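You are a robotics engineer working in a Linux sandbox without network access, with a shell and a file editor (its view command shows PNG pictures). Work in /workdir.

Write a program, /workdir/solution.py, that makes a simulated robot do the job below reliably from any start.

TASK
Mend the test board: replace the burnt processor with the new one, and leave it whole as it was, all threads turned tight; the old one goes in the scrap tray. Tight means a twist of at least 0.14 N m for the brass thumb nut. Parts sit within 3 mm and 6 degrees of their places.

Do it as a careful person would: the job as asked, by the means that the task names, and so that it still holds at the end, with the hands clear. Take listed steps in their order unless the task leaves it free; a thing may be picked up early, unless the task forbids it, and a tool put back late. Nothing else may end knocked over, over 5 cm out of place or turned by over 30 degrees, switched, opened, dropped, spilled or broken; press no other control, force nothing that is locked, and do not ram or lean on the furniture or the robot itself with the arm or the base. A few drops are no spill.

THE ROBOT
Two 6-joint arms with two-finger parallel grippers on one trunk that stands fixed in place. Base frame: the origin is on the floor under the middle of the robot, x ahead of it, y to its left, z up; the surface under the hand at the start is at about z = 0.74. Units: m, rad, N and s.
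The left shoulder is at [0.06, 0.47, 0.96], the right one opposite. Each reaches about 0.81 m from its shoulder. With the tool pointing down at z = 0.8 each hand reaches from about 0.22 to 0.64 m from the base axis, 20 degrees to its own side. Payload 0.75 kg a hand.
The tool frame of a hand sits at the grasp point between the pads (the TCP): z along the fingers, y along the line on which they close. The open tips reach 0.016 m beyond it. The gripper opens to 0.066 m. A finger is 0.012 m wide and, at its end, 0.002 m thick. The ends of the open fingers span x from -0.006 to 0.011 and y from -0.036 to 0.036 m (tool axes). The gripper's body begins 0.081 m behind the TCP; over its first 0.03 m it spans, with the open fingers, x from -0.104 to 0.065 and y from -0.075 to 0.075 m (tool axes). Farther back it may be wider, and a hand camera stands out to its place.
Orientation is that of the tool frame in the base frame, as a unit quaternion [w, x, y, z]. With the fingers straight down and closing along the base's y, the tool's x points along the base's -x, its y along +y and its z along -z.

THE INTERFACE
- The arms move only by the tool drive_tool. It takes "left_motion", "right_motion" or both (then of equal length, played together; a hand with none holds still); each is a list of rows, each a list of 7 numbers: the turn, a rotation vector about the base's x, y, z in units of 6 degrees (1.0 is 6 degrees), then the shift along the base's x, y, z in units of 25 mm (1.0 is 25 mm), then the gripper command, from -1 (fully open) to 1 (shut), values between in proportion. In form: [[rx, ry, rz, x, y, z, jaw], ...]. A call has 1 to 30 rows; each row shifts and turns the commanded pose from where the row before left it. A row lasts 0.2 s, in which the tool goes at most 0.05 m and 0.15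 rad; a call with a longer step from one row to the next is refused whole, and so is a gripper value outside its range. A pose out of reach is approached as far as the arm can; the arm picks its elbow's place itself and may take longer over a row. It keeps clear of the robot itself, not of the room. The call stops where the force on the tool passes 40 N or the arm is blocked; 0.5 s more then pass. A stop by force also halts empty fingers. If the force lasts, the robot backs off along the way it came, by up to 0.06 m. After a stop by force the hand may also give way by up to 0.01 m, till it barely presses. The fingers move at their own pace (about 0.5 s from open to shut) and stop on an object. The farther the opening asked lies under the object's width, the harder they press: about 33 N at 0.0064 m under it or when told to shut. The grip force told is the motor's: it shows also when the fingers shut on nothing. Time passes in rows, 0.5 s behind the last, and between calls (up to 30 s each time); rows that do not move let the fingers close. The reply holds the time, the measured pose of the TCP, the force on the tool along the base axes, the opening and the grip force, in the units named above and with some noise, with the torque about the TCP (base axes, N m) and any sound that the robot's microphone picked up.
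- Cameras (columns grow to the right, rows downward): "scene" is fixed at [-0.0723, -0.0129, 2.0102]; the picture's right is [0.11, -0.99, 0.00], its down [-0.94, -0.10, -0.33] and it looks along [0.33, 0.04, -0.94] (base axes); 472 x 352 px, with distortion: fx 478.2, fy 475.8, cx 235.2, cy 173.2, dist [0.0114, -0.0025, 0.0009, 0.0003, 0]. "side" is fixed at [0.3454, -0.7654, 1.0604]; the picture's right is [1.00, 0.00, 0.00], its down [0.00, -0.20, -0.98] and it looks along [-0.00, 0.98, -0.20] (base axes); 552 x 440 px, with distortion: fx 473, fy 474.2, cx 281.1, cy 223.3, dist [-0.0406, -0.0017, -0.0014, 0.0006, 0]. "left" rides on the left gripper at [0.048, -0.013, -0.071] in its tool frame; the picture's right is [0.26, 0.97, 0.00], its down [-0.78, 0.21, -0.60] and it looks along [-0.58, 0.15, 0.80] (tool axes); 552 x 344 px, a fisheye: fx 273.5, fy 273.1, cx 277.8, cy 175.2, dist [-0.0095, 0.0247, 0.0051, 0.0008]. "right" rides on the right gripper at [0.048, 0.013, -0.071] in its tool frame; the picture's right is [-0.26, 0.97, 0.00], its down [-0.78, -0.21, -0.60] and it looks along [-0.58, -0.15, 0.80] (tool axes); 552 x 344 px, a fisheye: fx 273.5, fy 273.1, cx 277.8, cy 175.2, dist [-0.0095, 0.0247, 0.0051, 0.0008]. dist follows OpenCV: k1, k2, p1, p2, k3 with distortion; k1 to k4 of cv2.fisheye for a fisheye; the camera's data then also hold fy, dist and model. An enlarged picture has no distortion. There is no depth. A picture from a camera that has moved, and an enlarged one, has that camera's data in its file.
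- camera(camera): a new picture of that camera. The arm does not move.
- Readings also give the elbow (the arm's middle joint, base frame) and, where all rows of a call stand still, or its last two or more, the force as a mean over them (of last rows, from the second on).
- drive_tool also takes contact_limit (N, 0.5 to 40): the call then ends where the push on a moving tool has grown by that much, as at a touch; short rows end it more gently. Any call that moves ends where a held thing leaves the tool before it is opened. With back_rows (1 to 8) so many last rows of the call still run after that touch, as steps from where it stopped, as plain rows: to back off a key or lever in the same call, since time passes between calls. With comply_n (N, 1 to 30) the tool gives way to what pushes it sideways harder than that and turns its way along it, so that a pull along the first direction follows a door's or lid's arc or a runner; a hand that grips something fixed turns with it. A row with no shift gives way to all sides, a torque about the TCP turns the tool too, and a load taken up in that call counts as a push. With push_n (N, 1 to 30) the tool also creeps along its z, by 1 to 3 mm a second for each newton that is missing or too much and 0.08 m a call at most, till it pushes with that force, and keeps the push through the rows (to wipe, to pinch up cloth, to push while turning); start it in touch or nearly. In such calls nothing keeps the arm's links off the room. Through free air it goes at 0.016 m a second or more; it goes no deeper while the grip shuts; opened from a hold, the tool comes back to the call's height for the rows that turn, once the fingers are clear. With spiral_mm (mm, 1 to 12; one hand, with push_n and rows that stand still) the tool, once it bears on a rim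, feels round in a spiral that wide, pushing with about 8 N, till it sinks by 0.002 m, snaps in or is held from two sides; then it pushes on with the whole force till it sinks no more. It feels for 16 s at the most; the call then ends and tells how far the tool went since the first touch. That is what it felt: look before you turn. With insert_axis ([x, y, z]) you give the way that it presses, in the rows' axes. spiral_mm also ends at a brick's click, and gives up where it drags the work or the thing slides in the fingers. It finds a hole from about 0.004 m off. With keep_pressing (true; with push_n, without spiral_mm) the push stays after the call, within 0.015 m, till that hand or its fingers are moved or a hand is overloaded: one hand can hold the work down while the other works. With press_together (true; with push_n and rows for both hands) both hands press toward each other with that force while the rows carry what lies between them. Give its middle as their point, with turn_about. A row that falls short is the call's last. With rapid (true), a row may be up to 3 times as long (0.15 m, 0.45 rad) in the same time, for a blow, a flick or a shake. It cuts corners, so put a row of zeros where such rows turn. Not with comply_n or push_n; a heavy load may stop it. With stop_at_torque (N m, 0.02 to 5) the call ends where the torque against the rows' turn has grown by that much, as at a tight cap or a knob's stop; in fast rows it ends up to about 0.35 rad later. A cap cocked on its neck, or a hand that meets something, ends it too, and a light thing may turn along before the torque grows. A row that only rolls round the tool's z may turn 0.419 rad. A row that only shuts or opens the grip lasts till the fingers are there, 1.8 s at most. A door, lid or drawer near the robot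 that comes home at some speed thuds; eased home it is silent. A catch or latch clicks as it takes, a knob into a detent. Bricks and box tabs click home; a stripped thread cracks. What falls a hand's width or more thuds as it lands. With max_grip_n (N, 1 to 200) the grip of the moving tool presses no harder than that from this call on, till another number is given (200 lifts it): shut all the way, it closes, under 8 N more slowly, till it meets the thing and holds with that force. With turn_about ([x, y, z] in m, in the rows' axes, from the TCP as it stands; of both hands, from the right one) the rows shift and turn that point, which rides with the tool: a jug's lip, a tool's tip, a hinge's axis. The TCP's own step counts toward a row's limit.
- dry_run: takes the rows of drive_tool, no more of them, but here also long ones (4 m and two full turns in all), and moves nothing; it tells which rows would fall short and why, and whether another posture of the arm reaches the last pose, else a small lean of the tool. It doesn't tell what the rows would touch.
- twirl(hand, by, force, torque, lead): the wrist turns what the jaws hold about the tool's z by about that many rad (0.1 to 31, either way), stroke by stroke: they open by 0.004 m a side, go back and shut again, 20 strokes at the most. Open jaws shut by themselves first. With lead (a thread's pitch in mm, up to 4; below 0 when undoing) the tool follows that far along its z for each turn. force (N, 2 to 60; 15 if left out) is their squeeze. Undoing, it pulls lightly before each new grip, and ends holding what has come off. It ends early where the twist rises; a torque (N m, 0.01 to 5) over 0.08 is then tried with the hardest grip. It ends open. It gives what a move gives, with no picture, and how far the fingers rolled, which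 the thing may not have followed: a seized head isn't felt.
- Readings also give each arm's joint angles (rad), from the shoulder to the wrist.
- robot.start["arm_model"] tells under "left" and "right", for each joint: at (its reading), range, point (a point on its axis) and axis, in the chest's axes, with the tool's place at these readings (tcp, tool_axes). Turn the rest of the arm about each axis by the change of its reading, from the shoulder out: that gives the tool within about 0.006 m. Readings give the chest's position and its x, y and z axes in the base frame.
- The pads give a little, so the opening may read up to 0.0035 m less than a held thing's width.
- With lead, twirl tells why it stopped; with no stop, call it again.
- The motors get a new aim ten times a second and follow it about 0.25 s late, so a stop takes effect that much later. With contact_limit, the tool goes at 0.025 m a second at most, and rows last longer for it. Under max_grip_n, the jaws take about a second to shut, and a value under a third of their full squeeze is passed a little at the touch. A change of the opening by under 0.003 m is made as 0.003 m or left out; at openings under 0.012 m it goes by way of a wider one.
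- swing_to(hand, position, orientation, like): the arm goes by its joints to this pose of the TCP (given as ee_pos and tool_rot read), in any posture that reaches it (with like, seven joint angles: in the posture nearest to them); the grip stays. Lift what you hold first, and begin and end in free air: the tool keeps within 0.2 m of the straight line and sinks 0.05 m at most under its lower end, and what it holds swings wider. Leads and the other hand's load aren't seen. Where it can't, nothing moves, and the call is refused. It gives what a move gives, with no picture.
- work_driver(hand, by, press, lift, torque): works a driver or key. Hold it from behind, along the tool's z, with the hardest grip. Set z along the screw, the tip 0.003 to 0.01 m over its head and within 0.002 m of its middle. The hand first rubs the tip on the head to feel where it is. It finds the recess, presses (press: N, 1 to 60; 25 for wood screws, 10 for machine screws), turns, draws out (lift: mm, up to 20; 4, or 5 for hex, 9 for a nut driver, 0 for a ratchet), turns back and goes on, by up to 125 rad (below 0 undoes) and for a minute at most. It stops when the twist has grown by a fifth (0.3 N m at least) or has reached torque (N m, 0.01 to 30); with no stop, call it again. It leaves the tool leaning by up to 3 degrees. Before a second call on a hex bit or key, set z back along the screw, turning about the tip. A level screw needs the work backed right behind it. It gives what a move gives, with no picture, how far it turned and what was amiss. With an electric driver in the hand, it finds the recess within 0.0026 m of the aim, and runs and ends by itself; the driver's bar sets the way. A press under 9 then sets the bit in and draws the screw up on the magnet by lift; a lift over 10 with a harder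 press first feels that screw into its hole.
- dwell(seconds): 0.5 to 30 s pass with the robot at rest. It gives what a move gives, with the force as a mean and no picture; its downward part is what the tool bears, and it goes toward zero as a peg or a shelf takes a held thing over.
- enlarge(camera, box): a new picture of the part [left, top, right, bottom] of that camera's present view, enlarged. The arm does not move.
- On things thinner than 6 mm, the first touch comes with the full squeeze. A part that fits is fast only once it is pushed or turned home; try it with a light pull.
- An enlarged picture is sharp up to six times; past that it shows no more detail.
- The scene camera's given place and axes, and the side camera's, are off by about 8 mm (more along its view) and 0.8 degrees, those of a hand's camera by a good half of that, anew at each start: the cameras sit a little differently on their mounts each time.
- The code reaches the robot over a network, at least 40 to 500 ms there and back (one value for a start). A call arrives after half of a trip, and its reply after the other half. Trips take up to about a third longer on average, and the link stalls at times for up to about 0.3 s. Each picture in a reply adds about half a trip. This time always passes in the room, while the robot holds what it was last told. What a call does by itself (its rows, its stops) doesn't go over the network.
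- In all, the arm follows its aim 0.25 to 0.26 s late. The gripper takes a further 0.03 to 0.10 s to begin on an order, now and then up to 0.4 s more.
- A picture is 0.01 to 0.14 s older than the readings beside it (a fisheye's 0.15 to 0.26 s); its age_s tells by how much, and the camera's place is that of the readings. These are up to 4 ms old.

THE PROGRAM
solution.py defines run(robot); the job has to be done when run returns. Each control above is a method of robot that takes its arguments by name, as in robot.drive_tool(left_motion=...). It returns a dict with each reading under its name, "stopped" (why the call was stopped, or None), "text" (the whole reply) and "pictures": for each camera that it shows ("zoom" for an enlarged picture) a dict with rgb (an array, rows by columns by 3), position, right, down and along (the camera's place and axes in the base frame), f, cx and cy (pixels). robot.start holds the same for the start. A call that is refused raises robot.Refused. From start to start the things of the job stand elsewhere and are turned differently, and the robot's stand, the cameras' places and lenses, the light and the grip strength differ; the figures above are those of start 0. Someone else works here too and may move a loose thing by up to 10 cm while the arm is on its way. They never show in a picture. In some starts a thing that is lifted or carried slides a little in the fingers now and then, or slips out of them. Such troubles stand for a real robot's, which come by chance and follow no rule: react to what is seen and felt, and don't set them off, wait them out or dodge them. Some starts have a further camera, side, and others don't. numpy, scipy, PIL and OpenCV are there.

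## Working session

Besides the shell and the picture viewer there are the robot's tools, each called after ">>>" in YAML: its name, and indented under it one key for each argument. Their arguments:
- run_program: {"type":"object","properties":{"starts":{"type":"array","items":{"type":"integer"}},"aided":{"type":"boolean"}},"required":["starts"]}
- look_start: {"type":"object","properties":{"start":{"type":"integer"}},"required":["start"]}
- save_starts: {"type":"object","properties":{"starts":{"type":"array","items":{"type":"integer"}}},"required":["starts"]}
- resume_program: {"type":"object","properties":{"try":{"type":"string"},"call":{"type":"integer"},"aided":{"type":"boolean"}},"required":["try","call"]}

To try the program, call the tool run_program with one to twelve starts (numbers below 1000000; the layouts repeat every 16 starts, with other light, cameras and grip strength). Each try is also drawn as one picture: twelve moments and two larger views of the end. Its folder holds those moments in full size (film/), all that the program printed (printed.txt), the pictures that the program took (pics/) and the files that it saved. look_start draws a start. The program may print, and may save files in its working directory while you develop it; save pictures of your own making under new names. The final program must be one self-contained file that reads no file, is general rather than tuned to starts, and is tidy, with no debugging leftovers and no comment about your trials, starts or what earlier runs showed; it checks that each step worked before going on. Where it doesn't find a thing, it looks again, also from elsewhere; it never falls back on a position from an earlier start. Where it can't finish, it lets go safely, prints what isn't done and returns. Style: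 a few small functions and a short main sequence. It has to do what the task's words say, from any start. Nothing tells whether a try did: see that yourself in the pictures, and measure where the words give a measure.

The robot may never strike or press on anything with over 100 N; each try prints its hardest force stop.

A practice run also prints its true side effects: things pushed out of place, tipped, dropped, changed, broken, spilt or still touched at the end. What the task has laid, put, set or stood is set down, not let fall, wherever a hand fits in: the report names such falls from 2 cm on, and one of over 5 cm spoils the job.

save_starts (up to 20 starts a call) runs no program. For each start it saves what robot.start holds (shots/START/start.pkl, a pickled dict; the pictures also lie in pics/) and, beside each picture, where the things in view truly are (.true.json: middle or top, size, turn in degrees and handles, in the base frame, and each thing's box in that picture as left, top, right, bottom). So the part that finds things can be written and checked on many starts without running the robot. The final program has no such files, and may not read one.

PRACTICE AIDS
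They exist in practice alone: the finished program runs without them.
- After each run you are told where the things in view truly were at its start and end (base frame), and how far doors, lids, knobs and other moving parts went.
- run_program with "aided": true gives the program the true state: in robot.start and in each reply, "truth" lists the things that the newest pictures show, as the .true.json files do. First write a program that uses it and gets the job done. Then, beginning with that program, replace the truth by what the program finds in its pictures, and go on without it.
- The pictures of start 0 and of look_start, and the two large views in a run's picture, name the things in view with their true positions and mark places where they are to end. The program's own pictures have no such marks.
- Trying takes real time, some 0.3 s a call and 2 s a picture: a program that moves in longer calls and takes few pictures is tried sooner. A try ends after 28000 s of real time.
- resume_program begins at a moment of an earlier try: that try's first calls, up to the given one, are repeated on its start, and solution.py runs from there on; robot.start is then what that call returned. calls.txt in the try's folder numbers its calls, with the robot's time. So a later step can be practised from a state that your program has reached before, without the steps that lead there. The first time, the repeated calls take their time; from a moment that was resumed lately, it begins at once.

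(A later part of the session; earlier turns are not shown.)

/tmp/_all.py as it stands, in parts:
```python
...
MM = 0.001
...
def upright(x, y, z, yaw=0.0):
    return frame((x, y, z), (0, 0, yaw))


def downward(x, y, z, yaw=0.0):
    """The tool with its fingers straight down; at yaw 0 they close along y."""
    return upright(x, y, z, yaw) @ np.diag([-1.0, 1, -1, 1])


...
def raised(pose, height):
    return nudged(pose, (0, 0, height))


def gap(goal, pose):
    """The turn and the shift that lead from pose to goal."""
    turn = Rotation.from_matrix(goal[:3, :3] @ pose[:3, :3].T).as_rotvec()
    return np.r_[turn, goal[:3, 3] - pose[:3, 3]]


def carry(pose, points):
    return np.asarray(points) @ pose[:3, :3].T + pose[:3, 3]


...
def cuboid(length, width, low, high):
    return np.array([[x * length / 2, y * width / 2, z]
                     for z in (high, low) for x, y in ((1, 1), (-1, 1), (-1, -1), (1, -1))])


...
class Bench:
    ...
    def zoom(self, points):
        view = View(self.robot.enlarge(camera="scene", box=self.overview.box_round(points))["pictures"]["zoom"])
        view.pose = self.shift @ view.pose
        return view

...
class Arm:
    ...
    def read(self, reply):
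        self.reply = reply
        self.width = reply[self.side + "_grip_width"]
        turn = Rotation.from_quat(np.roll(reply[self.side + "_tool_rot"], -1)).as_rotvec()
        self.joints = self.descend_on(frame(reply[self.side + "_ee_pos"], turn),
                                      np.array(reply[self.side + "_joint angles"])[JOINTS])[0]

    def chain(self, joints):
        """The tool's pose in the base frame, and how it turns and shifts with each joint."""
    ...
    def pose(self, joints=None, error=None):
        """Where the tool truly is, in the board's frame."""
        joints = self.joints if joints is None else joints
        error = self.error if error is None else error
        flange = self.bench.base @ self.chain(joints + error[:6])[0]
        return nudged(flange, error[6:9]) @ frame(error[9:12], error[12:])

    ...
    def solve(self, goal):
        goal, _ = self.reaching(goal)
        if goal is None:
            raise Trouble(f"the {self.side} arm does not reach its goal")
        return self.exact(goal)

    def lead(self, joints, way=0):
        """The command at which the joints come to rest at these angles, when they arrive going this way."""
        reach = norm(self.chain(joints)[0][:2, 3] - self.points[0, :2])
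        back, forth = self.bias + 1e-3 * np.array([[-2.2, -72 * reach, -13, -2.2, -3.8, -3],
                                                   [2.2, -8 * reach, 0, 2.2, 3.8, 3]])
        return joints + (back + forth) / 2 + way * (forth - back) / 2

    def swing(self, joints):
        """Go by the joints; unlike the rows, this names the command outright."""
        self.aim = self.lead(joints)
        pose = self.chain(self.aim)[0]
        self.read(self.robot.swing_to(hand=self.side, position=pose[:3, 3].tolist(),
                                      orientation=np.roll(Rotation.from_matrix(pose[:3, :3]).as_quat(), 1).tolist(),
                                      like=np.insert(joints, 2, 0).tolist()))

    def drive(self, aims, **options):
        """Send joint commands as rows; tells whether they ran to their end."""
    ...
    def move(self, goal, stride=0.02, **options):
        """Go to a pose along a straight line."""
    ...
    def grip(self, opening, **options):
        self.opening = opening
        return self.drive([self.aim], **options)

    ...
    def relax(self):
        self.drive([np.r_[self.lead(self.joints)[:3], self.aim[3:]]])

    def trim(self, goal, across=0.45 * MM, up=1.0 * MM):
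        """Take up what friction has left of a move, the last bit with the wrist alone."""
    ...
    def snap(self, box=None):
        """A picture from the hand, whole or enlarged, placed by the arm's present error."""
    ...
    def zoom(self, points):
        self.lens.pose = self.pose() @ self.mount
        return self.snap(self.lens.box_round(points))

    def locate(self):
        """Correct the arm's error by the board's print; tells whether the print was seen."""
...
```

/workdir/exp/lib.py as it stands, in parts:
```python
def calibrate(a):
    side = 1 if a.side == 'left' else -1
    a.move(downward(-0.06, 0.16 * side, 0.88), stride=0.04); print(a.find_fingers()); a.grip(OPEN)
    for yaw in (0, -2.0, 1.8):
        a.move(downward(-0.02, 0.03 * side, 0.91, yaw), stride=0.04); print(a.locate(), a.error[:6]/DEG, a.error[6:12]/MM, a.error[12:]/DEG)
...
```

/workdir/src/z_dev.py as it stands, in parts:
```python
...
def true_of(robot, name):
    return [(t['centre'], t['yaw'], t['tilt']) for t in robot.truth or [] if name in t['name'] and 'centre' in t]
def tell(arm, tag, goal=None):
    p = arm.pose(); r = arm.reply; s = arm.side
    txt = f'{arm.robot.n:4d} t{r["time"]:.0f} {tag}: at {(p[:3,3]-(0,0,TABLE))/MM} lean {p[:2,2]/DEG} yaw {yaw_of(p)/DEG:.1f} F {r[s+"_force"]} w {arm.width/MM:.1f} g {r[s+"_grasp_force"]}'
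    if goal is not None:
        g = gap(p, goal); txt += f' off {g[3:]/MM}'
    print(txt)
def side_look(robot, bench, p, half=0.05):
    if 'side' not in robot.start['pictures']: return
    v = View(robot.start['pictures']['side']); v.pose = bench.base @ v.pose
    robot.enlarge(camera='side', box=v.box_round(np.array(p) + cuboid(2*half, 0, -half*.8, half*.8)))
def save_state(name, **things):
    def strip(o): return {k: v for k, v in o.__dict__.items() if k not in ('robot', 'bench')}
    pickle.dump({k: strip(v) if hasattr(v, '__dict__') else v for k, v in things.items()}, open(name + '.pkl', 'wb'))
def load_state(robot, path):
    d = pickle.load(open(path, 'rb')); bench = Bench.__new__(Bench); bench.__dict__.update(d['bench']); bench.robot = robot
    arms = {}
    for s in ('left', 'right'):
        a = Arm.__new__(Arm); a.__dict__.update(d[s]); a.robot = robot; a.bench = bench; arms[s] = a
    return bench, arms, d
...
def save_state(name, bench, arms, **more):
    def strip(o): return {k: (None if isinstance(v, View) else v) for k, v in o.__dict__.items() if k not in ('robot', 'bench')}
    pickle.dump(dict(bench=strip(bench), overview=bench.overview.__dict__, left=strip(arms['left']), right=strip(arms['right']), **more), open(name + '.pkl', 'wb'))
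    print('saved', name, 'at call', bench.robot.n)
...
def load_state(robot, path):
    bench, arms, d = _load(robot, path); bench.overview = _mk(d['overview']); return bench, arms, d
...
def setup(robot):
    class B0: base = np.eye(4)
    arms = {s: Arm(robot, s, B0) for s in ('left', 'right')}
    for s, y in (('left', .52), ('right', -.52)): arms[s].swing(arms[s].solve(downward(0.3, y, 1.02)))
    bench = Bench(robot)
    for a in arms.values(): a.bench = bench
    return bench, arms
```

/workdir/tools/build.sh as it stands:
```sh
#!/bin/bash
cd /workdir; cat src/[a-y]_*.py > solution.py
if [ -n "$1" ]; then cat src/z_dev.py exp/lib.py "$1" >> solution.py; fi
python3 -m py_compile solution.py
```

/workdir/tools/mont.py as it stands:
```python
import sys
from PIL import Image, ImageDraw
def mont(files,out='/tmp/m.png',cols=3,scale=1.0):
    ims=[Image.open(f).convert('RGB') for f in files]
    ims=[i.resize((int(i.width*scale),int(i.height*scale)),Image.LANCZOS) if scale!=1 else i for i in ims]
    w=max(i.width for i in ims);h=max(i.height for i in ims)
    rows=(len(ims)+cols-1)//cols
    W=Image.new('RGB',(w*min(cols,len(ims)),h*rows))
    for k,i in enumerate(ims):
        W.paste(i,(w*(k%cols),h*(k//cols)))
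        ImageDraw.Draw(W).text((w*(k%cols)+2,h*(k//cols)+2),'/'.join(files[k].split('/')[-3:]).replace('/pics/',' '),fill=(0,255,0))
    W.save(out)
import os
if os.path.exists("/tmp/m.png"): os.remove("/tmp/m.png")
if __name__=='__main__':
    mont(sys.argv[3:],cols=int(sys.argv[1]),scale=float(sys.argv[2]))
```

View /tmp/m.png

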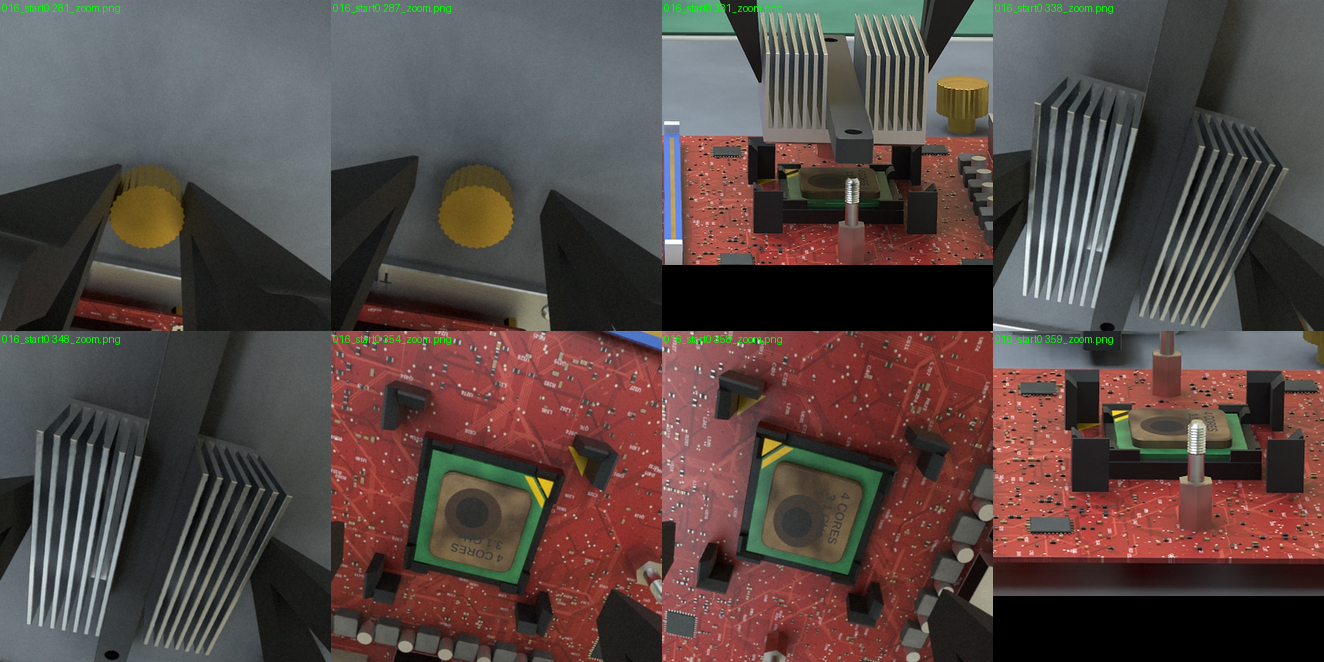

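```bash
cd /workdir && cat > /tmp/lay.py <<'E'
import json,numpy as np
for s in range(16):
    T=json.load(open(f'shots/{s}/pics/000_scene.true.json'))['things']
    b=[t for t in T if 'block' in t['name']][0]['centre']
    def d(t): 
        c=t['centre']; return f"({c[0]-b[0]:+.3f},{c[1]-b[1]:+.3f}) y{t['yaw']:.0f} L{np.hypot(c[0]-.06,c[1]-.47):.3f} R{np.hypot(c[0]-.06,c[1]+.47):.3f}"
    ch=[t for t in T if t['name']=='new processor']; tr=[t for t in T if t['name']=='scrap tray']; rs=[t for t in T if 'rest' in t['name']]
    print(s,b[:2],'chip',d(ch[0]) if ch else None,'| tray',d(tr[0]) if tr else None,'| rests',[ (round(t['centre'][0]-b[0],3),round(t['centre'][1]-b[1],3)) for t in rs])
    print('     others', [(t['name'][:10],round(t['centre'][0]-b[0],2),round(t['centre'][1]-b[1],2)) for t in T if 'centre' in t and not any(k in t['name'] for k in ('block','processor','tray','rest','nut','bar')) and np.hypot(t['centre'][0]-b[0],t['centre'][1]-b[1])<.42])
E
python3 /tmp/lay.py; python3 tools/mont.py 4 0.8 shots/{1,2,6,7,8,10,11,13}/pics/000_scene.png
```

```text
0 [0.412, 0.112] chip (-0.145,-0.104) y-86 L0.506 R0.521 | tray (+0.025,-0.200) y-90 L0.673 R0.537 | rests [(-0.15, 0.205), (-0.145, -0.104)]
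     others [('swab tube', -0.1, 0.4), ('black blow', -0.14, -0.38), ('disk caddy', -0.02, -0.38), ('test board', 0.28, -0.05)]
1 [0.412, 0.212] chip (-0.102,-0.150) y-91 L0.479 R0.588 | tray (+0.012,-0.176) y24 L0.566 R0.623 | rests [(-0.102, -0.15), (-0.15, 0.205), (0.085, -0.472)]
     others [('disk caddy', -0.02, -0.38), ('black blow', -0.14, -0.38), ('swab tube', -0.1, 0.4), ('test board', 0.24, -0.1)]
2 [0.462, 0.212] chip (-0.120,-0.171) y-93 L0.513 R0.584 | tray (+0.025,-0.200) y-90 L0.626 R0.644 | rests [(-0.12, -0.171), (-0.15, 0.205), (0.085, -0.472)]
     others [('black blow', -0.15, -0.38), ('disk caddy', -0.03, -0.38), ('swab tube', -0.1, 0.4), ('test board', 0.23, -0.02)]
3 [0.412, 0.112] chip (-0.139,-0.142) y-61 L0.543 R0.489 | tray (+0.025,-0.200) y-90 L0.673 R0.537 | rests [(-0.139, -0.142), (-0.15, 0.205), (0.085, -0.472)]
     others [('disk caddy', -0.02, -0.38), ('test board', 0.22, -0.08), ('black blow', -0.14, -0.38), ('swab tube', -0.1, 0.4)]
4 [0.412, 0.112] chip (-0.113,-0.206) y-99 L0.613 R0.446 | tray (+0.005,-0.204) y161 L0.666 R0.520 | rests [(-0.113, -0.206), (-0.15, 0.205), (0.085, -0.472)]
     others [('disk caddy', -0.02, -0.38), ('black blow', -0.14, -0.38), ('swab tube', -0.1, 0.4), ('test board', 0.3, -0.1)]
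5 [0.412, 0.112] chip (-0.109,-0.168) y-69 L0.579 R0.480 | tray (-0.004,-0.173) y-83 L0.635 R0.537 | rests [(-0.109, -0.168), (-0.15, 0.205), (0.085, -0.472)]
     others [('disk caddy', -0.02, -0.38), ('black blow', -0.14, -0.38), ('test board', 0.24, -0.1)]
6 [0.462, -0.038] chip (-0.151,-0.196) y-104 L0.747 R0.345 | tray (-0.005,-0.175) y-103 L0.790 R0.473 | rests [(-0.15, 0.205), (-0.151, -0.196), (0.085, -0.472)]
     others [('black blow', -0.15, -0.38), ('disk caddy', -0.03, -0.38), ('swab tube', -0.1, 0.39)]
7 [0.462, 0.162] chip (-0.178,-0.112) y-80 L0.476 R0.566 | tray (+0.009,-0.192) y-80 L0.647 R0.602 | rests [(-0.178, -0.112), (-0.15, 0.205)]
     others [('black blow', -0.15, -0.38), ('disk caddy', -0.03, -0.38), ('swab tube', -0.1, 0.4)]
8 [0.412, 0.162] chip (-0.118,-0.152) y-100 L0.516 R0.534 | tray (+0.025,-0.200) y-90 L0.633 R0.573 | rests [(-0.118, -0.152), (-0.15, 0.205)]
     others [('swab tube', -0.1, 0.4), ('black blow', -0.14, -0.38), ('disk caddy', -0.02, -0.38), ('test board', 0.28, 0.04)]
9 [0.412, 0.112] chip (-0.115,-0.152) y-92 L0.562 R0.491 | tray (+0.012,-0.200) y-56 L0.666 R0.528 | rests [(-0.115, -0.152), (-0.15, 0.205), (0.085, -0.472)]
     others [('disk caddy', -0.02, -0.38), ('black blow', -0.14, -0.38), ('swab tube', -0.1, 0.4)]
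10 [0.462, 0.062] chip (-0.147,-0.096) y-96 L0.565 R0.505 | tray (+0.025,-0.200) y-90 L0.743 R0.541 | rests [(-0.147, -0.096), (-0.15, 0.205), (0.085, -0.472)]
     others [('disk caddy', -0.03, -0.38), ('black blow', -0.15, -0.38), ('swab tube', -0.1, 0.4)]
11 [0.462, 0.062] chip (-0.160,-0.046) y-81 L0.514 R0.543 | tray (+0.025,-0.200) y-90 L0.743 R0.541 | rests [(-0.16, -0.046), (-0.15, 0.205)]
     others [('black blow', -0.15, -0.38), ('disk caddy', -0.03, -0.38), ('test board', 0.23, -0.14)]
12 [0.412, 0.112] chip (-0.089,-0.250) y-119 L0.662 R0.424 | tray (+0.025,-0.200) y-90 L0.673 R0.537 | rests [(-0.089, -0.25), (-0.15, 0.205)]
     others [('black blow', -0.14, -0.38), ('disk caddy', -0.02, -0.38), ('swab tube', -0.1, 0.4)]
13 [0.362, 0.212] chip (-0.084,-0.221) y-59 L0.526 R0.510 | tray (+0.025,-0.200) y-90 L0.563 R0.582 | rests [(-0.084, -0.221), (0.085, -0.472), (-0.15, 0.205)]
     others [('disk caddy', -0.02, -0.38), ('black blow', -0.14, -0.38), ('test board', 0.24, -0.09), ('swab tube', -0.1, 0.4)]
14 [0.412, 0.112] chip (-0.119,-0.217) y-56 L0.620 R0.433 | tray (+0.025,-0.200) y-90 L0.673 R0.537 | rests [(-0.119, -0.217), (-0.15, 0.205)]
     others [('black blow', -0.14, -0.38), ('swab tube', -0.1, 0.4), ('disk caddy', -0.02, -0.38), ('test board', 0.28, -0.02)]
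15 [0.362, 0.212] chip (-0.079,-0.232) y-110 L0.538 R0.502 | tray (+0.025,-0.200) y-90 L0.563 R0.582 | rests [(-0.079, -0.232), (-0.15, 0.205), (0.085, -0.472)]
     others [('disk caddy', -0.02, -0.38), ('black blow', -0.14, -0.38), ('swab tube', -0.1, 0.4)]
```

View /tmp/m.png

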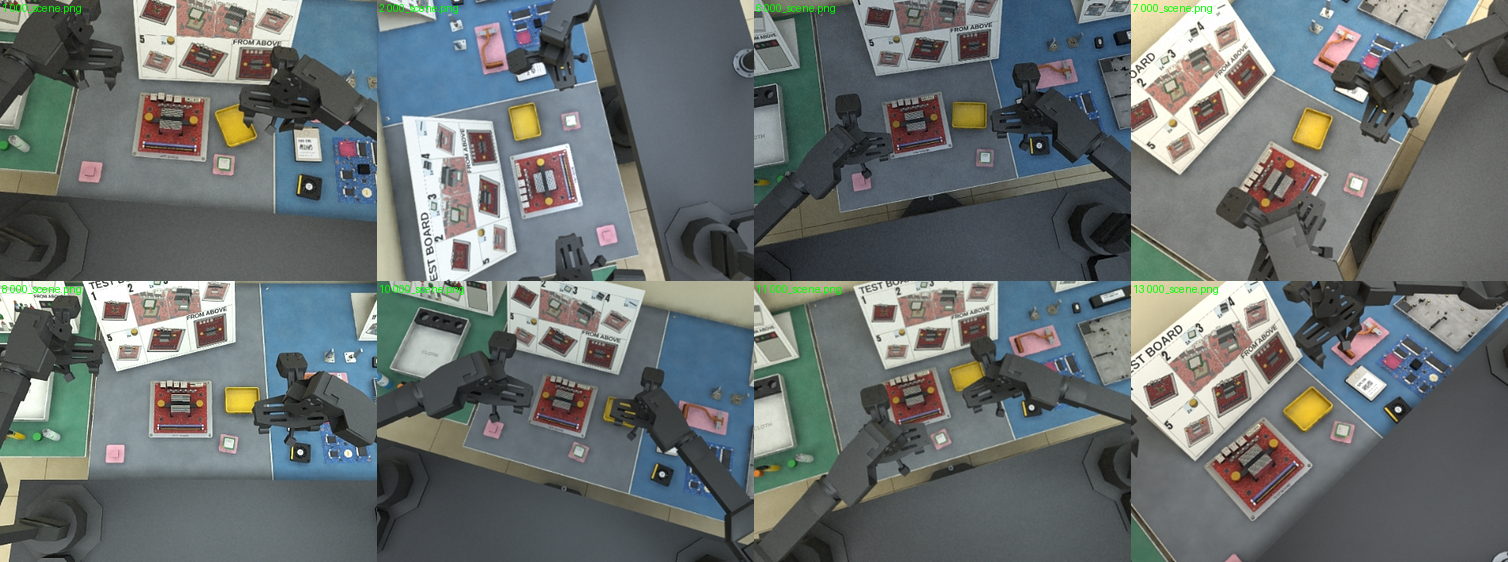

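```bash
cd /workdir && cat exp/e8.py; cat runs/018*/printed.txt | head -60; ls runs
```

```text
def experiment(robot):
    bench, arms = setup(robot); a = arms['left']; calibrate(a)
    rng = np.random.default_rng(0); out = []
    for k in range(8):
        x, y, yaw = rng.uniform(-.02, 0), rng.choice([-0.03, 0, 0.06]), rng.uniform(-2.4, 1.8)
        a.move(downward(x, y, 0.87, yaw), stride=0.04); t = a.reply['time']; p = a.pose(); a.swing(a.joints); print(round(a.reply['time'] - t, 1), gap(a.pose(), p)[3:] / MM, end=' '); a.locate()
        for z in (0.845, 0.83):
            g = downward(x, y, z, yaw); a.move(g, stride=0.005); m = gap(a.pose(), g)[3:]; a.locate(); s = gap(a.pose(), g)[3:]
            n = robot.n; ok = a.trim(g); n = robot.n - n; t = gap(a.pose(), g)[3:]; a.locate(); e = gap(a.pose(), g)
            out.append(np.r_[m / MM, (s - m) / MM, n, ok, t / MM, e[3:] / MM, e[:2] / DEG])
    out = np.array(out); print('rms', np.sqrt((out ** 2).mean(0))); print('max', abs(out).max(0)); print(out[:, 6], a.bias * 1000); pickle.dump(out, open('o.pkl', 'wb'))
0.60375
True [-0.    0.06 -0.17 -0.05 -2.03  3.36] [-9.95 -5.06 -0.75  0.06 -0.01  0.  ] [ 0.04 -0.09 -0.  ]
True [ 0.05  0.1  -0.19 -0.13 -2.34  3.5 ] [-11.19  -4.35  -0.83  -0.36   0.19   0.  ] [-0.15  0.13 -0.  ]
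True [ 0.21  0.06 -0.15 -0.21 -2.39  3.57] [-10.19  -3.92  -0.76  -0.25   0.15   0.  ] [-0.04  0.1  -0.  ]
0.9 [-0.01  0.39  0.09] 0.9 [-0.   0.   0.1] 0.9 [ 0.1  -0.2  -0.29] 0.9 [-0.3  -0.31  0.78] 0.9 [ 0.2 -0.2 -0.1] 0.9 [0.41 0.3  0.49] 0.9 [-0.   -0.41  0.73] 0.9 [-0.11  0.09  0.1 ] rms [0.58 0.62 0.61 0.22 0.23 0.24 6.5  0.87 0.33 0.48 0.56 0.38 0.55 0.48 0.2  0.19]
max [ 1.16  1.51  1.6   0.54  0.45  0.52 13.    1.    0.85  1.62  1.21  0.78  1.9   0.97  0.37  0.48]
[10.  1.  8.  1.  9. 13.  3.  6.  1.  4.  1.  9.  1.  3.  9.  5.] [[ 0.    0.13  0.75 -2.6   3.11 -0.33]
 [ 0.    0.91 -4.8   0.44 -3.21 -2.06]]
0.60125
True [ 0.17 -0.12 -0.2  -0.32 -1.34  0.45] [-7.97 -3.86 -0.34  0.05 -0.01  0.  ] [ 0.01 -0.07 -0.  ]
True [ 0.19 -0.02 -0.23 -0.37 -1.24  0.27] [-7.71 -4.03 -0.23  0.23  0.13  0.  ] [ 0.12 -0.13 -0.  ]
True [ 0.09 -0.03 -0.22 -0.38 -1.29  0.3 ] [-8.91 -4.76 -0.42  0.22  0.34  0.  ] [ 0.12 -0.09 -0.  ]
1.1 [ 0.4  -0.3   0.01] 1.0 [ 0.39 -0.1   0.41] 1.0 [ 0.2  -0.2  -0.08] 1.1 [ 0.5  -0.3   0.21] 1.1 [ 0.3  -0.22  0.24] 1.0 [ 0.2 -0.1 -0. ] 1.1 [ 0.4  -0.11  0.43] 1.0 [ 0.3  -0.2  -0.07] rms [0.99 0.69 1.34 0.28 0.31 0.33 6.51 0.9  0.22 0.32 0.84 0.22 0.35 0.82 0.18 0.16]
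max [ 2.04  1.21  2.8   0.63  0.78  0.79 10.    1.    0.43  0.68  1.45  0.39  0.75  1.45  0.44  0.34]
[ 5.  9.  6.  5.  9. 10. 10.  5.  3.  5.  9.  5.  5.  4.  3.  4.] [[ 0.   -0.34  3.76 -0.15  3.59  0.85]
 [ 0.    0.99 -2.86  1.02 -5.62  0.18]]
002_start1
003_start0
004_start0
005_start0
006_start0
006_start1
006_start6
007_start12
007_start13
007_start2
007_start26
007_start31
007_start6
007_start7
007_start9
008_start0
009_start0
010_start0
011_start0
012_start0
012_start1
012_start2
013_start0
013_start1
014_start0
015_start0
016_start0
017_start0
017_start2
018_start0
018_start2
```

```bash
cd /workdir && cat > exp/e9.py <<'E'
def retrim(a, goal, across, size, log):
    end = a.solve(goal)
    way = np.sign(a.solve(raised(goal, -0.003)) - end); way[[0, 3, 5]] = 1
    back = end - way * size * np.array([.004, .006, .006, .008, .010, .010])
    jac = a.chain(end)[1]
    extra = np.zeros(6)
    for k in range(7):
        miss = gap(a.pose(end), a.pose())
        log.append(np.r_[k, (a.joints - end) * 1000, miss[3:] / MM])
        if norm(miss[3:5]) < across and abs(miss[5]) < 0.8 * MM: return k
        if k: extra += (0.9 if k == 1 else 0.6) * (end - a.joints)
        b, e = a.lead(back, -way) + extra, a.lead(end, way) + extra
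        m = a.lead(back, way) + extra
        a.drive([b, b, b, m, (m + e) / 2, e])
    return 9
def experiment(robot):
    bench, arms = setup(robot); a = arms['left']; calibrate(a)
    rng = np.random.default_rng(0); logs = {}
    for size in (1, 2):
      ns = []; log = []
      for k in range(8):
        x, y, yaw = rng.uniform(-.02, 0), rng.choice([-0.03, 0, 0.06]), rng.uniform(-2.4, 1.8)
        a.move(downward(x, y, 0.87, yaw), stride=0.04); a.swing(a.joints)
        g = downward(x, y, 0.84, yaw); a.move(g, stride=0.005); ns.append(retrim(a, g, 0.4 * MM, size, log))
      log = np.array(log); logs[size] = log; print(size, ns)
      for k in range(4): print(k, np.sqrt((log[log[:, 0] == k, 1:] ** 2).mean(0)) if (log[:, 0] == k).any() else None)
    pickle.dump(logs, open('o.pkl', 'wb'))
E
tools/build.sh exp/e9.py
```

```text
(no output)
```

>>> run_program:
  starts: [0,2]
  aided: true

```text
start 0: the program ran to its end; ended at 259 s after 136 calls; force stops 0; side effects: none; picture: runs/019_start0/film.png
truly, at the start (base frame, m): new processor middle [0.267, 0.008, 0.755], turned -86.0 degrees; finned aluminium block middle [0.412, 0.112, 0.78], turned -90.0 degrees; black clamp bar middle [0.412, 0.112, 0.773], turned -90.0 degrees; brass thumb nut middle [0.412, 0.172, 0.788], turned -90.0 degrees; brass thumb nut middle [0.412, 0.052, 0.788], turned -90.0 degrees; rig scrap top [0.437, -0.088, 0.744], turned -90.0 degrees; pink chip rest middle [0.262, 0.317, 0.746], turned -90.0 degrees; pink chip rest middle [0.267, 0.008, 0.746], turned -86.0 degrees; scrap tray middle [0.437, -0.088, 0.751], turned -90.0 degrees; swab tube middle [0.315, 0.507, 0.781], turned -90.0 degrees; black blower middle [0.267, -0.265, 0.745], turned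 -98.0 degrees; disk caddy middle [0.387, -0.263, 0.745], turned -87.0 degrees; test board leaflet middle [0.689, 0.059, 0.873], turned -72.0 degrees; green swab lid middle [0.315, 0.563, 0.748], turned -90.0 degrees; yellow dusting brush middle [0.315, 0.62, 0.785], turned -90.0 degrees
truly, at the end (base frame, m): new processor middle [0.267, 0.008, 0.755], turned -86.0 degrees; finned aluminium block middle [0.412, 0.112, 0.78], turned -90.0 degrees; black clamp bar middle [0.412, 0.112, 0.773], turned -90.0 degrees; brass thumb nut middle [0.412, 0.172, 0.788], turned -90.0 degrees; brass thumb nut middle [0.412, 0.052, 0.788], turned -90.0 degrees; rig scrap top [0.437, -0.088, 0.744], turned -90.0 degrees; pink chip rest middle [0.267, 0.008, 0.746], turned -86.0 degrees; scrap tray middle [0.437, -0.088, 0.751], turned -90.0 degrees; pink chip rest middle [0.262, 0.317, 0.746], turned -90.0 degrees; test board leaflet middle [0.689, 0.059, 0.873], turned -72.0 degrees; blue main board middle [0.327, -0.41, 0.748], turned -88.0 degrees; pink cooler rest middle [0.497, -0.36, 0.748], turned -90.0 degrees; black blower middle [0.267, -0.265, 0.745], turned -98.0 degrees; disk caddy middle [0.387, -0.263, 0.745], turned -87.0 degrees; copper heat pipe middle [0.497, -0.358, 0.753], turned -90.0 degrees; right lid hinge middle [0.597, -0.465, 0.766], turned -85.0 degrees
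0.60375
True [-0.01  0.06 -0.17 -0.07 -1.97  3.47] [-9.76 -5.5  -0.73  0.06 -0.01  0.  ] [ 0.03 -0.09 -0.  ]
True [ 0.04  0.14 -0.19 -0.11 -2.33  3.4 ] [-11.23  -4.47  -0.78  -0.43   0.09   0.  ] [-0.18  0.1  -0.  ]
True [ 0.27  0.11 -0.15 -0.21 -2.3   3.59] [-9.42 -3.66 -0.65 -0.29  0.06  0.  ] [-0.06  0.   -0.  ]
1 [3, 1, 6, 4, 3, 4, 6, 2]
0 [0.97 1.78 4.16 1.63 4.28 1.9  0.53 0.47 0.91]
1 [1.11 2.97 2.32 3.55 1.81 2.83 0.33 0.68 1.28]
2 [1.36 2.18 2.93 1.91 2.43 2.08 0.49 0.47 0.49]
3 [1.07 0.96 2.78 1.18 4.35 3.   0.53 0.62 0.62]
2 [4, 9, 6, 2, 1, 9, 9, 2]
0 [0.66 2.9  6.45 1.95 6.31 3.26 0.73 0.47 1.08]
1 [1.33 2.32 5.29 3.16 5.85 3.27 0.67 0.58 1.23]
2 [2.17 2.42 4.11 3.28 4.83 3.85 0.76 0.33 0.96]
3 [2.53 2.06 4.83 3.91 7.06 2.13 0.51 0.58 0.73]

start 2: the program ran to its end; ended at 260 s after 127 calls; force stops 0; side effects: none; picture: runs/019_start2/film.png
truly, at the start (base frame, m): new processor middle [0.342, 0.041, 0.755], turned -93.0 degrees; finned aluminium block middle [0.462, 0.212, 0.78], turned -90.0 degrees; black clamp bar middle [0.462, 0.212, 0.773], turned -90.0 degrees; brass thumb nut middle [0.462, 0.272, 0.788], turned -90.0 degrees; brass thumb nut middle [0.462, 0.152, 0.788], turned -90.0 degrees; rig scrap top [0.487, 0.012, 0.744], turned -90.0 degrees; pink chip rest middle [0.342, 0.041, 0.746], turned -93.0 degrees; black blower middle [0.317, -0.165, 0.745], turned -98.0 degrees; disk caddy middle [0.437, -0.163, 0.745], turned -87.0 degrees; scrap tray middle [0.487, 0.012, 0.751], turned -90.0 degrees; pink chip rest middle [0.312, 0.417, 0.746], turned -90.0 degrees; swab tube middle [0.365, 0.607, 0.781], turned -90.0 degrees; copper heat pipe middle [0.547, -0.258, 0.753], turned -90.0 degrees;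 blue main board middle [0.377, -0.31, 0.748], turned -88.0 degrees; pink cooler rest middle [0.547, -0.26, 0.748], turned -90.0 degrees; test board leaflet middle [0.691, 0.194, 0.873], turned -91.0 degrees
truly, at the end (base frame, m): new processor middle [0.342, 0.041, 0.755], turned -93.0 degrees; finned aluminium block middle [0.462, 0.212, 0.78], turned -90.0 degrees; black clamp bar middle [0.462, 0.212, 0.773], turned -90.0 degrees; brass thumb nut middle [0.462, 0.272, 0.788], turned -90.0 degrees; brass thumb nut middle [0.462, 0.152, 0.788], turned -90.0 degrees; rig scrap top [0.487, 0.012, 0.744], turned -90.0 degrees; scrap tray middle [0.487, 0.012, 0.751], turned -90.0 degrees; test board leaflet middle [0.691, 0.194, 0.873], turned -91.0 degrees; pink chip rest middle [0.342, 0.041, 0.746], turned -93.0 degrees; pink chip rest middle [0.312, 0.417, 0.746], turned -90.0 degrees; blue main board middle [0.377, -0.31, 0.748], turned -88.0 degrees; disk caddy middle [0.437, -0.163, 0.745], turned -87.0 degrees; swab tube middle [0.365, 0.607, 0.781], turned -90.0 degrees; black blower middle [0.317, -0.165, 0.745], turned -98.0 degrees; pink cooler rest middle [0.547, -0.26, 0.748], turned -90.0 degrees
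0.605
True [ 0.18 -0.13 -0.2  -0.33 -1.37  0.44] [-8.61 -3.53 -0.35  0.05 -0.01  0.  ] [ 0.01 -0.07 -0.  ]
True [ 0.15 -0.02 -0.25 -0.19 -1.4   0.36] [-8.54 -2.86 -0.28  0.4  -0.03  0.  ] [-0.08 -0.14 -0.  ]
True [ 0.11 -0.03 -0.28 -0.27 -1.42  0.42] [-9.39 -3.37 -0.4   0.41  0.21  0.  ] [-0.   -0.15 -0.  ]
1 [2, 5, 3, 0, 0, 3, 0, 9]
0 [0.84 1.53 2.56 1.58 2.95 2.28 0.57 0.38 1.1 ]
1 [2.21 3.18 3.77 2.2  3.76 1.94 0.61 1.14 1.59]
2 [1.13 3.78 4.48 3.38 5.44 2.94 0.83 0.39 0.92]
3 [1.38 1.73 1.8  3.59 2.82 3.22 0.35 0.31 1.07]
2 [4, 9, 0, 6, 0, 6, 9, 6]
0 [0.77 2.11 4.67 1.24 5.99 3.55 0.54 0.36 0.76]
1 [1.74 3.49 3.18 3.77 3.49 3.44 0.39 0.65 1.26]
2 [1.98 2.89 4.16 3.41 4.43 4.79 0.57 0.85 0.75]
3 [1.8  1.08 1.92 2.33 2.04 2.93 0.69 0.94 0.2 ]
```

```bash
cd /workdir && cat > exp/e10.py <<'E'
def experiment(robot):
    bench, arms = setup(robot); a = arms['left']
    for g in (downward(-0.01, 0.0, 0.86, 0.3), downward(-0.05, 0.1, 0.86, -1.5)):
        a.move(g, stride=0.04); a.swing(a.joints); end = a.solve(g)
        way = np.sign(a.solve(raised(g, -0.003)) - end); way[[0, 3, 5]] = 1
        for size in (1, 2.5):
            back = end - way * size * np.array([.004, .006, .006, .008, .010, .010])
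            b, e = a.lead(back, -way), a.lead(end, way)
            for name, rows in (('fast', [b, b, b, e]), ('fast2', [b, e]), ('slow', [b, b, *np.linspace(b, e, 8)])):
                out = []
                for k in range(6):
                    a.drive(rows); out.append(np.r_[(a.joints - end) * 1000, gap(a.pose(), g)[3:] / MM])
                out = np.array(out); print(size, name, out[:, :6].mean(0), out.std(0))
    for j in (0, 2, 4):
        a.swing(a.joints); q = a.joints.copy(); out = []
        for k in range(24):
            d = np.zeros(6); d[j] = 0.0015; a.drive([a.aim + d]); out.append((a.joints - q)[j] * 1000)
        print(j, np.round(out, 1))
E
tools/build.sh exp/e10.py
```

```text
(no output)
```

>>> run_program:
  starts: [2]

```text
start 2: the program ran to its end; ended at 228 s after 159 calls; force stops 0; side effects: none; picture: runs/020_start2/film.png
truly, at the start (base frame, m): new processor middle [0.342, 0.041, 0.755], turned -93.0 degrees; finned aluminium block middle [0.462, 0.212, 0.78], turned -90.0 degrees; black clamp bar middle [0.462, 0.212, 0.773], turned -90.0 degrees; brass thumb nut middle [0.462, 0.272, 0.788], turned -90.0 degrees; brass thumb nut middle [0.462, 0.152, 0.788], turned -90.0 degrees; rig scrap top [0.487, 0.012, 0.744], turned -90.0 degrees; pink chip rest middle [0.342, 0.041, 0.746], turned -93.0 degrees; black blower middle [0.317, -0.165, 0.745], turned -98.0 degrees; disk caddy middle [0.437, -0.163, 0.745], turned -87.0 degrees; scrap tray middle [0.487, 0.012, 0.751], turned -90.0 degrees; pink chip rest middle [0.312, 0.417, 0.746], turned -90.0 degrees; swab tube middle [0.365, 0.607, 0.781], turned -90.0 degrees; copper heat pipe middle [0.547, -0.258, 0.753], turned -90.0 degrees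; blue main board middle [0.377, -0.31, 0.748], turned -88.0 degrees; pink cooler rest middle [0.547, -0.26, 0.748], turned -90.0 degrees; test board leaflet middle [0.691, 0.194, 0.873], turned -91.0 degrees
truly, at the end (base frame, m): new processor middle [0.342, 0.041, 0.755], turned -93.0 degrees; finned aluminium block middle [0.462, 0.212, 0.78], turned -90.0 degrees; black clamp bar middle [0.462, 0.212, 0.773], turned -90.0 degrees; brass thumb nut middle [0.462, 0.272, 0.788], turned -90.0 degrees; brass thumb nut middle [0.462, 0.152, 0.788], turned -90.0 degrees; rig scrap top [0.487, 0.012, 0.744], turned -90.0 degrees; pink chip rest middle [0.312, 0.417, 0.746], turned -90.0 degrees; pink chip rest middle [0.342, 0.041, 0.746], turned -93.0 degrees; swab tube middle [0.365, 0.607, 0.781], turned -90.0 degrees; test board leaflet middle [0.691, 0.194, 0.873], turned -91.0 degrees; scrap tray middle [0.487, 0.012, 0.751], turned -90.0 degrees; blue main board middle [0.377, -0.31, 0.748], turned -88.0 degrees; green swab lid middle [0.365, 0.663, 0.748], turned -90.0 degrees; yellow dusting brush middle [0.365, 0.72, 0.785], turned -90.0 degrees; black blower middle [0.317, -0.165, 0.745], turned -98.0 degrees; pink cooler rest middle [0.547, -0.26, 0.748], turned -90.0 degrees
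1 fast [ 1.02 -0.22  3.   -2.08 -3.32  1.67] [1.41 1.27 2.16 1.67 3.77 1.49 0.43 0.45 0.26]
1 fast2 [ 0.36 -0.85  5.15 -1.21 -1.04  0.29] [1.   0.72 1.86 1.12 0.81 1.9  0.69 0.47 0.31]
1 slow [-1.4   1.54  3.52  1.13 -6.42 -1.19] [2.28 1.48 2.47 1.75 2.39 4.01 0.57 0.68 0.47]
2.5 fast [-0.72  4.87 -0.3  -2.2  -2.76 -0.67] [3.74 4.   6.86 2.36 3.96 3.09 0.8  1.9  0.73]
2.5 fast2 [-4.39 -1.66  8.22  0.37 -3.71 -3.52] [2.11 2.62 3.44 2.5  2.07 2.08 0.6  0.62 0.76]
2.5 slow [-1.95  5.66 -0.13  1.98 -3.08 -2.73] [0.88 0.66 1.83 1.96 1.88 2.83 0.3  0.39 0.41]
1 fast [-0.14 -0.56  0.95 -2.2  -2.38  1.08] [1.76 2.94 5.45 1.04 4.19 2.65 0.88 0.96 0.67]
1 fast2 [ 1.78  1.03  0.22 -0.62  1.39  0.43] [1.71 0.6  2.48 2.53 1.65 4.58 0.76 0.34 0.65]
1 slow [-0.99  0.98  0.5   0.25 -2.11  1.4 ] [1.97 2.12 2.61 2.65 2.16 3.02 0.69 0.49 0.47]
2.5 fast [-5.05  1.12  0.49  0.12 -4.04 -3.06] [1.79 1.51 2.37 0.7  2.55 2.65 0.46 0.63 0.36]
2.5 fast2 [-3.39  3.85 -1.83 -1.41 -1.7   1.59] [2.5  3.91 4.78 2.33 4.49 3.42 1.14 0.67 0.73]
2.5 slow [-1.77 -0.72  4.   -1.97 -8.01  2.36] [1.75 2.03 2.11 2.2  1.97 3.06 0.55 0.49 0.5 ]
0 [-0.1 -0.1 -0.1  0.1  5.7  5.7  5.9  8.   8.8 11.8 12.1 11.4 12.1 13.4 14.2 19.6 22.7 22.8 26.  26.1 26.2 25.9 26.3 26.9]
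2 [-0.1  0.6  1.2  1.7  2.7  6.3  6.5  6.5  6.9  8.1 11.1 15.  16.6 18.  18.3 18.7 20.5 21.5 24.8 25.7 26.2 27.  29.7 30.5]
4 [-1.5  2.   2.5  5.8  3.6  3.6  3.9  3.9  3.7  7.9  7.7  9.2 22.8 23.3 20.5 20.5 22.5 22.5 22.5 32.8 33.5 33.9 34.3 34.2]
```

```bash
cd /workdir && cat > exp/e11.py <<'E'
def experiment(robot):
    bench, arms, d = load_state(robot, '/workdir/runs/016_start0/s5.pkl'); a = arms['left']; a.read(robot.start); a.bias = np.zeros((2, 6))
    def chips(): return true_of(robot, 'processor')
    a.swing(a.joints); a.grip(0.047)
    for z in (0.82, 0.79):
        g = downward(0, 0, z, 0); a.move(g); a.locate(); a.trim(g, 0.6 * MM); tell(a, 'over', g)
    a.snap([150, 20, 390, 260])
    g = downward(0, 0, 0.7745, 0); a.move(g, stride=0.004); tell(a, 'down', g); side_look(robot, bench, (0, 0, 0.765), 0.04); a.snap([150, 20, 390, 260])
    a.grip(0.0, max_grip_n=15); tell(a, 'gripped', g)
    a.move(raised(g, 0.012), stride=0.003); a.locate(); tell(a, 'lifted', g); a.snap([150, 20, 390, 260]); side_look(robot, bench, (0, 0, 0.77), 0.04); print(chips())
    a.move(raised(g, 0.045)); 
    g = downward(-0.14, -0.02, 0.740 + 0.0155, 0); a.move(raised(g, 0.064)); print(a.locate()); bench.zoom(carry(upright(0, 0, .76), cuboid(.09, .09, 0, 0))); side_look(robot, bench, (0, 0, 0.765), 0.04)
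    a.move(raised(g, 0.008)); print(a.locate()); a.snap([150, 20, 390, 260]); a.move(raised(g, -0.003), stride=0.002); tell(a, 'pressed', g); a.relax(); a.grip(0.047); print(chips())
    a.move(raised(g, 0.02)); a.snap([150, 20, 390, 260]); print(chips())
    for yaw in (0, 1.57, -1.57):
        a.move(downward(-0.03, 0, 0.83, yaw) if yaw == 0 else downward(0, 0, 0.82, yaw)); a.locate(); a.zoom(carry(upright(0, 0, .76), cuboid(.07, .07, 0, 0)))
    a.move(downward(-0.14, -0.02, 0.83, 0)); a.locate()
    a.move(raised(g, 0.015)); a.move(raised(g, -0.003), stride=0.003); tell(a, 'pressed', g); a.relax(); a.grip(0.0); tell(a, 'gripped', g)
    a.move(raised(g, 0.02), stride=0.004); tell(a, 'lifted', g); a.snap([150, 20, 390, 260]); print(chips())
    save_state('s6', bench, arms)
E
tools/build.sh exp/e11.py; tail -3 runs/016_start0/calls.txt; cat runs/016_start0/printed.txt | tail -5
```

```text
318 451.4 s camera
319 452.1 s enlarge
320 452.4 s enlarge
True
 307 t437 pressed: at [-18.75 199.38  30.39] lean [ 0.46 -0.02] yaw -90.0 F [-3.3, 3.3, 8.6] w 57.4 g 33.3 off [ 1.25 -0.62 -1.61]
[([0.395, 0.31, 0.757], -90.0, 0)] [([0.395, 0.31, 0.75], -90.0, 0)]
[{'name': 'new processor', 'centre': [0.267, 0.008, 0.755], 'size': [0.038, 0.038, 0.004], 'yaw': -86.0, 'tilt': 0, 'foot_top_z': [0.753, 0.757]}, {'name': 'burnt processor', 'centre': [0.412, 0.112, 0.761], 'size': [0.038, 0.038, 0.004], 'yaw': -90.0, 'tilt': 0, 'foot_top_z': [0.759, 0.763]}]
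saved s5 at call 320
```

>>> resume_program:
  try: "016_start0"
  call: 320
  aided: true

```text
start 0: the program ran to its end; ended at 520 s after 54 calls; force stops 0; side effects: none; picture: runs/021_start0/film.png
truly, at the start (base frame, m): new processor middle [0.267, 0.008, 0.755], turned -86.0 degrees; finned aluminium block middle [0.412, 0.112, 0.78], turned -90.0 degrees; black clamp bar middle [0.412, 0.112, 0.773], turned -90.0 degrees; brass thumb nut middle [0.412, 0.172, 0.788], turned -90.0 degrees; brass thumb nut middle [0.412, 0.052, 0.788], turned -90.0 degrees; rig scrap top [0.437, -0.088, 0.744], turned -90.0 degrees; pink chip rest middle [0.262, 0.317, 0.746], turned -90.0 degrees; pink chip rest middle [0.267, 0.008, 0.746], turned -86.0 degrees; scrap tray middle [0.437, -0.088, 0.751], turned -90.0 degrees; swab tube middle [0.315, 0.507, 0.781], turned -90.0 degrees; black blower middle [0.267, -0.265, 0.745], turned -98.0 degrees; disk caddy middle [0.387, -0.263, 0.745], turned -87.0 degrees; test board leaflet middle [0.689, 0.059, 0.873], turned -72.0 degrees; green swab lid middle [0.315, 0.563, 0.748], turned -90.0 degrees; yellow dusting brush middle [0.315, 0.62, 0.785], turned -90.0 degrees
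truly, at the end (base frame, m): new processor middle [0.267, 0.008, 0.755], turned -86.0 degrees; finned aluminium block middle [0.395, 0.31, 0.757], turned -90.0 degrees; black clamp bar middle [0.395, 0.31, 0.75], turned -90.0 degrees; brass thumb nut middle [0.475, 0.252, 0.75], turned -73.0 degrees; brass thumb nut middle [0.273, 0.163, 0.75], turned -46.0 degrees; burnt processor middle [0.412, 0.112, 0.761], turned -90.0 degrees; rig scrap top [0.437, -0.088, 0.744], turned -90.0 degrees; pink chip rest middle [0.267, 0.008, 0.746], turned -86.0 degrees; pink chip rest middle [0.262, 0.317, 0.746], turned -90.0 degrees; scrap tray middle [0.437, -0.088, 0.751], turned -90.0 degrees; blue main board middle [0.327, -0.41, 0.748], turned -88.0 degrees; black blower middle [0.267, -0.265, 0.745], turned -98.0 degrees; pink cooler rest middle [0.497, -0.36, 0.748], turned -90.0 degrees; disk caddy middle [0.387, -0.263, 0.745], turned -87.0 degrees; copper heat pipe middle [0.497, -0.358, 0.753], turned -90.0 degrees; right lid hinge middle [0.597, -0.465, 0.766], turned -85.0 degrees
   7 t462 over: at [-0.09  0.53 79.24] lean [-0.49  0.2 ] yaw 0.2 F [-4.0, 3.5, 0.1] w 47.1 g 0.0 off [-0.09  0.53 -0.76]
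  17 t471 over: at [ 0.4   0.24 49.74] lean [-0.28  0.11] yaw 0.1 F [-2.4, 1.9, -1.6] w 47.1 g 0.0 off [ 0.4   0.24 -0.26]
  19 t472 down: at [-0.01  0.8  34.11] lean [-0.06  0.1 ] yaw 0.1 F [1.6, -2.0, 3.7] w 47.1 g 0.0 off [-0.01  0.8  -0.39]
  21 t474 gripped: at [-0.22  0.18 34.02] lean [0.05 0.09] yaw 0.1 F [-5.1, 5.0, 5.5] w 44.1 g 12.9 off [-0.22  0.18 -0.48]
  23 t475 lifted: at [-0.37  0.12 34.8 ] lean [-0.27  0.24] yaw 0.0 F [5.2, -6.8, -27.2] w 44.1 g 13.5 off [-0.37  0.12  0.3 ]
[([0.267, 0.008, 0.755], -86.0, 0), ([0.412, 0.112, 0.761], -90.0, 0)]
   [25 drive_tool] stopped=stopped in row 1 (left hand): the held thing left the tool; the commanded pose is now the measured one
False
False
  32 t485 pressed: at [-137.02  -23.04   21.48] lean [ 0.71 -0.96] yaw 0.1 F [0.3, 0.5, 4.1] w 0.0 g 0.1 off [ 2.98 -3.04  5.98]
[([0.267, 0.008, 0.755], -86.0, 0), ([0.412, 0.112, 0.761], -90.0, 0)]
[([0.267, 0.008, 0.755], -86.0, 0), ([0.412, 0.112, 0.761], -90.0, 0)]
  50 t514 pressed: at [-137.79  -22.46   20.46] lean [ 0.96 -1.01] yaw -0.3 F [1.4, -1.1, 3.8] w 47.1 g 0.0 off [ 2.21 -2.46  4.96]
  52 t518 gripped: at [-137.47  -22.93   23.86] lean [ 0.96 -1.12] yaw 0.0 F [3.5, -4.1, -5.8] w 0.0 g 3.6 off [ 2.53 -2.93  8.36]
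  53 t519 lifted: at [-136.88  -23.09   44.37] lean [ 1.09 -0.89] yaw -0.1 F [0.7, -0.9, -7.0] w 0.0 g 3.3 off [ 3.12 -3.09 28.87]
[([0.267, 0.008, 0.755], -86.0, 0), ([0.412, 0.112, 0.761], -90.0, 0)]
saved s6 at call 54
```

```bash
cd /workdir && ls runs/021_start0/pics | grep png | tr '\n' ' '; python3 tools/mont.py 3 0.85 $(ls runs/021_start0/pics/*zoom.png | sed -n '1,3p;11,13p')
```

```text
361_zoom.png 365_left.png 370_left.png 379_zoom.png 381_zoom.png 385_left.png 386_zoom.png 389_left.png 390_zoom.png 392_left.png 393_zoom.png 398_zoom.png 400_left.png 401_zoom.png 403_left.png 404_zoom.png 408_left.png 409_zoom.png 411_left.png 417_zoom.png 
```

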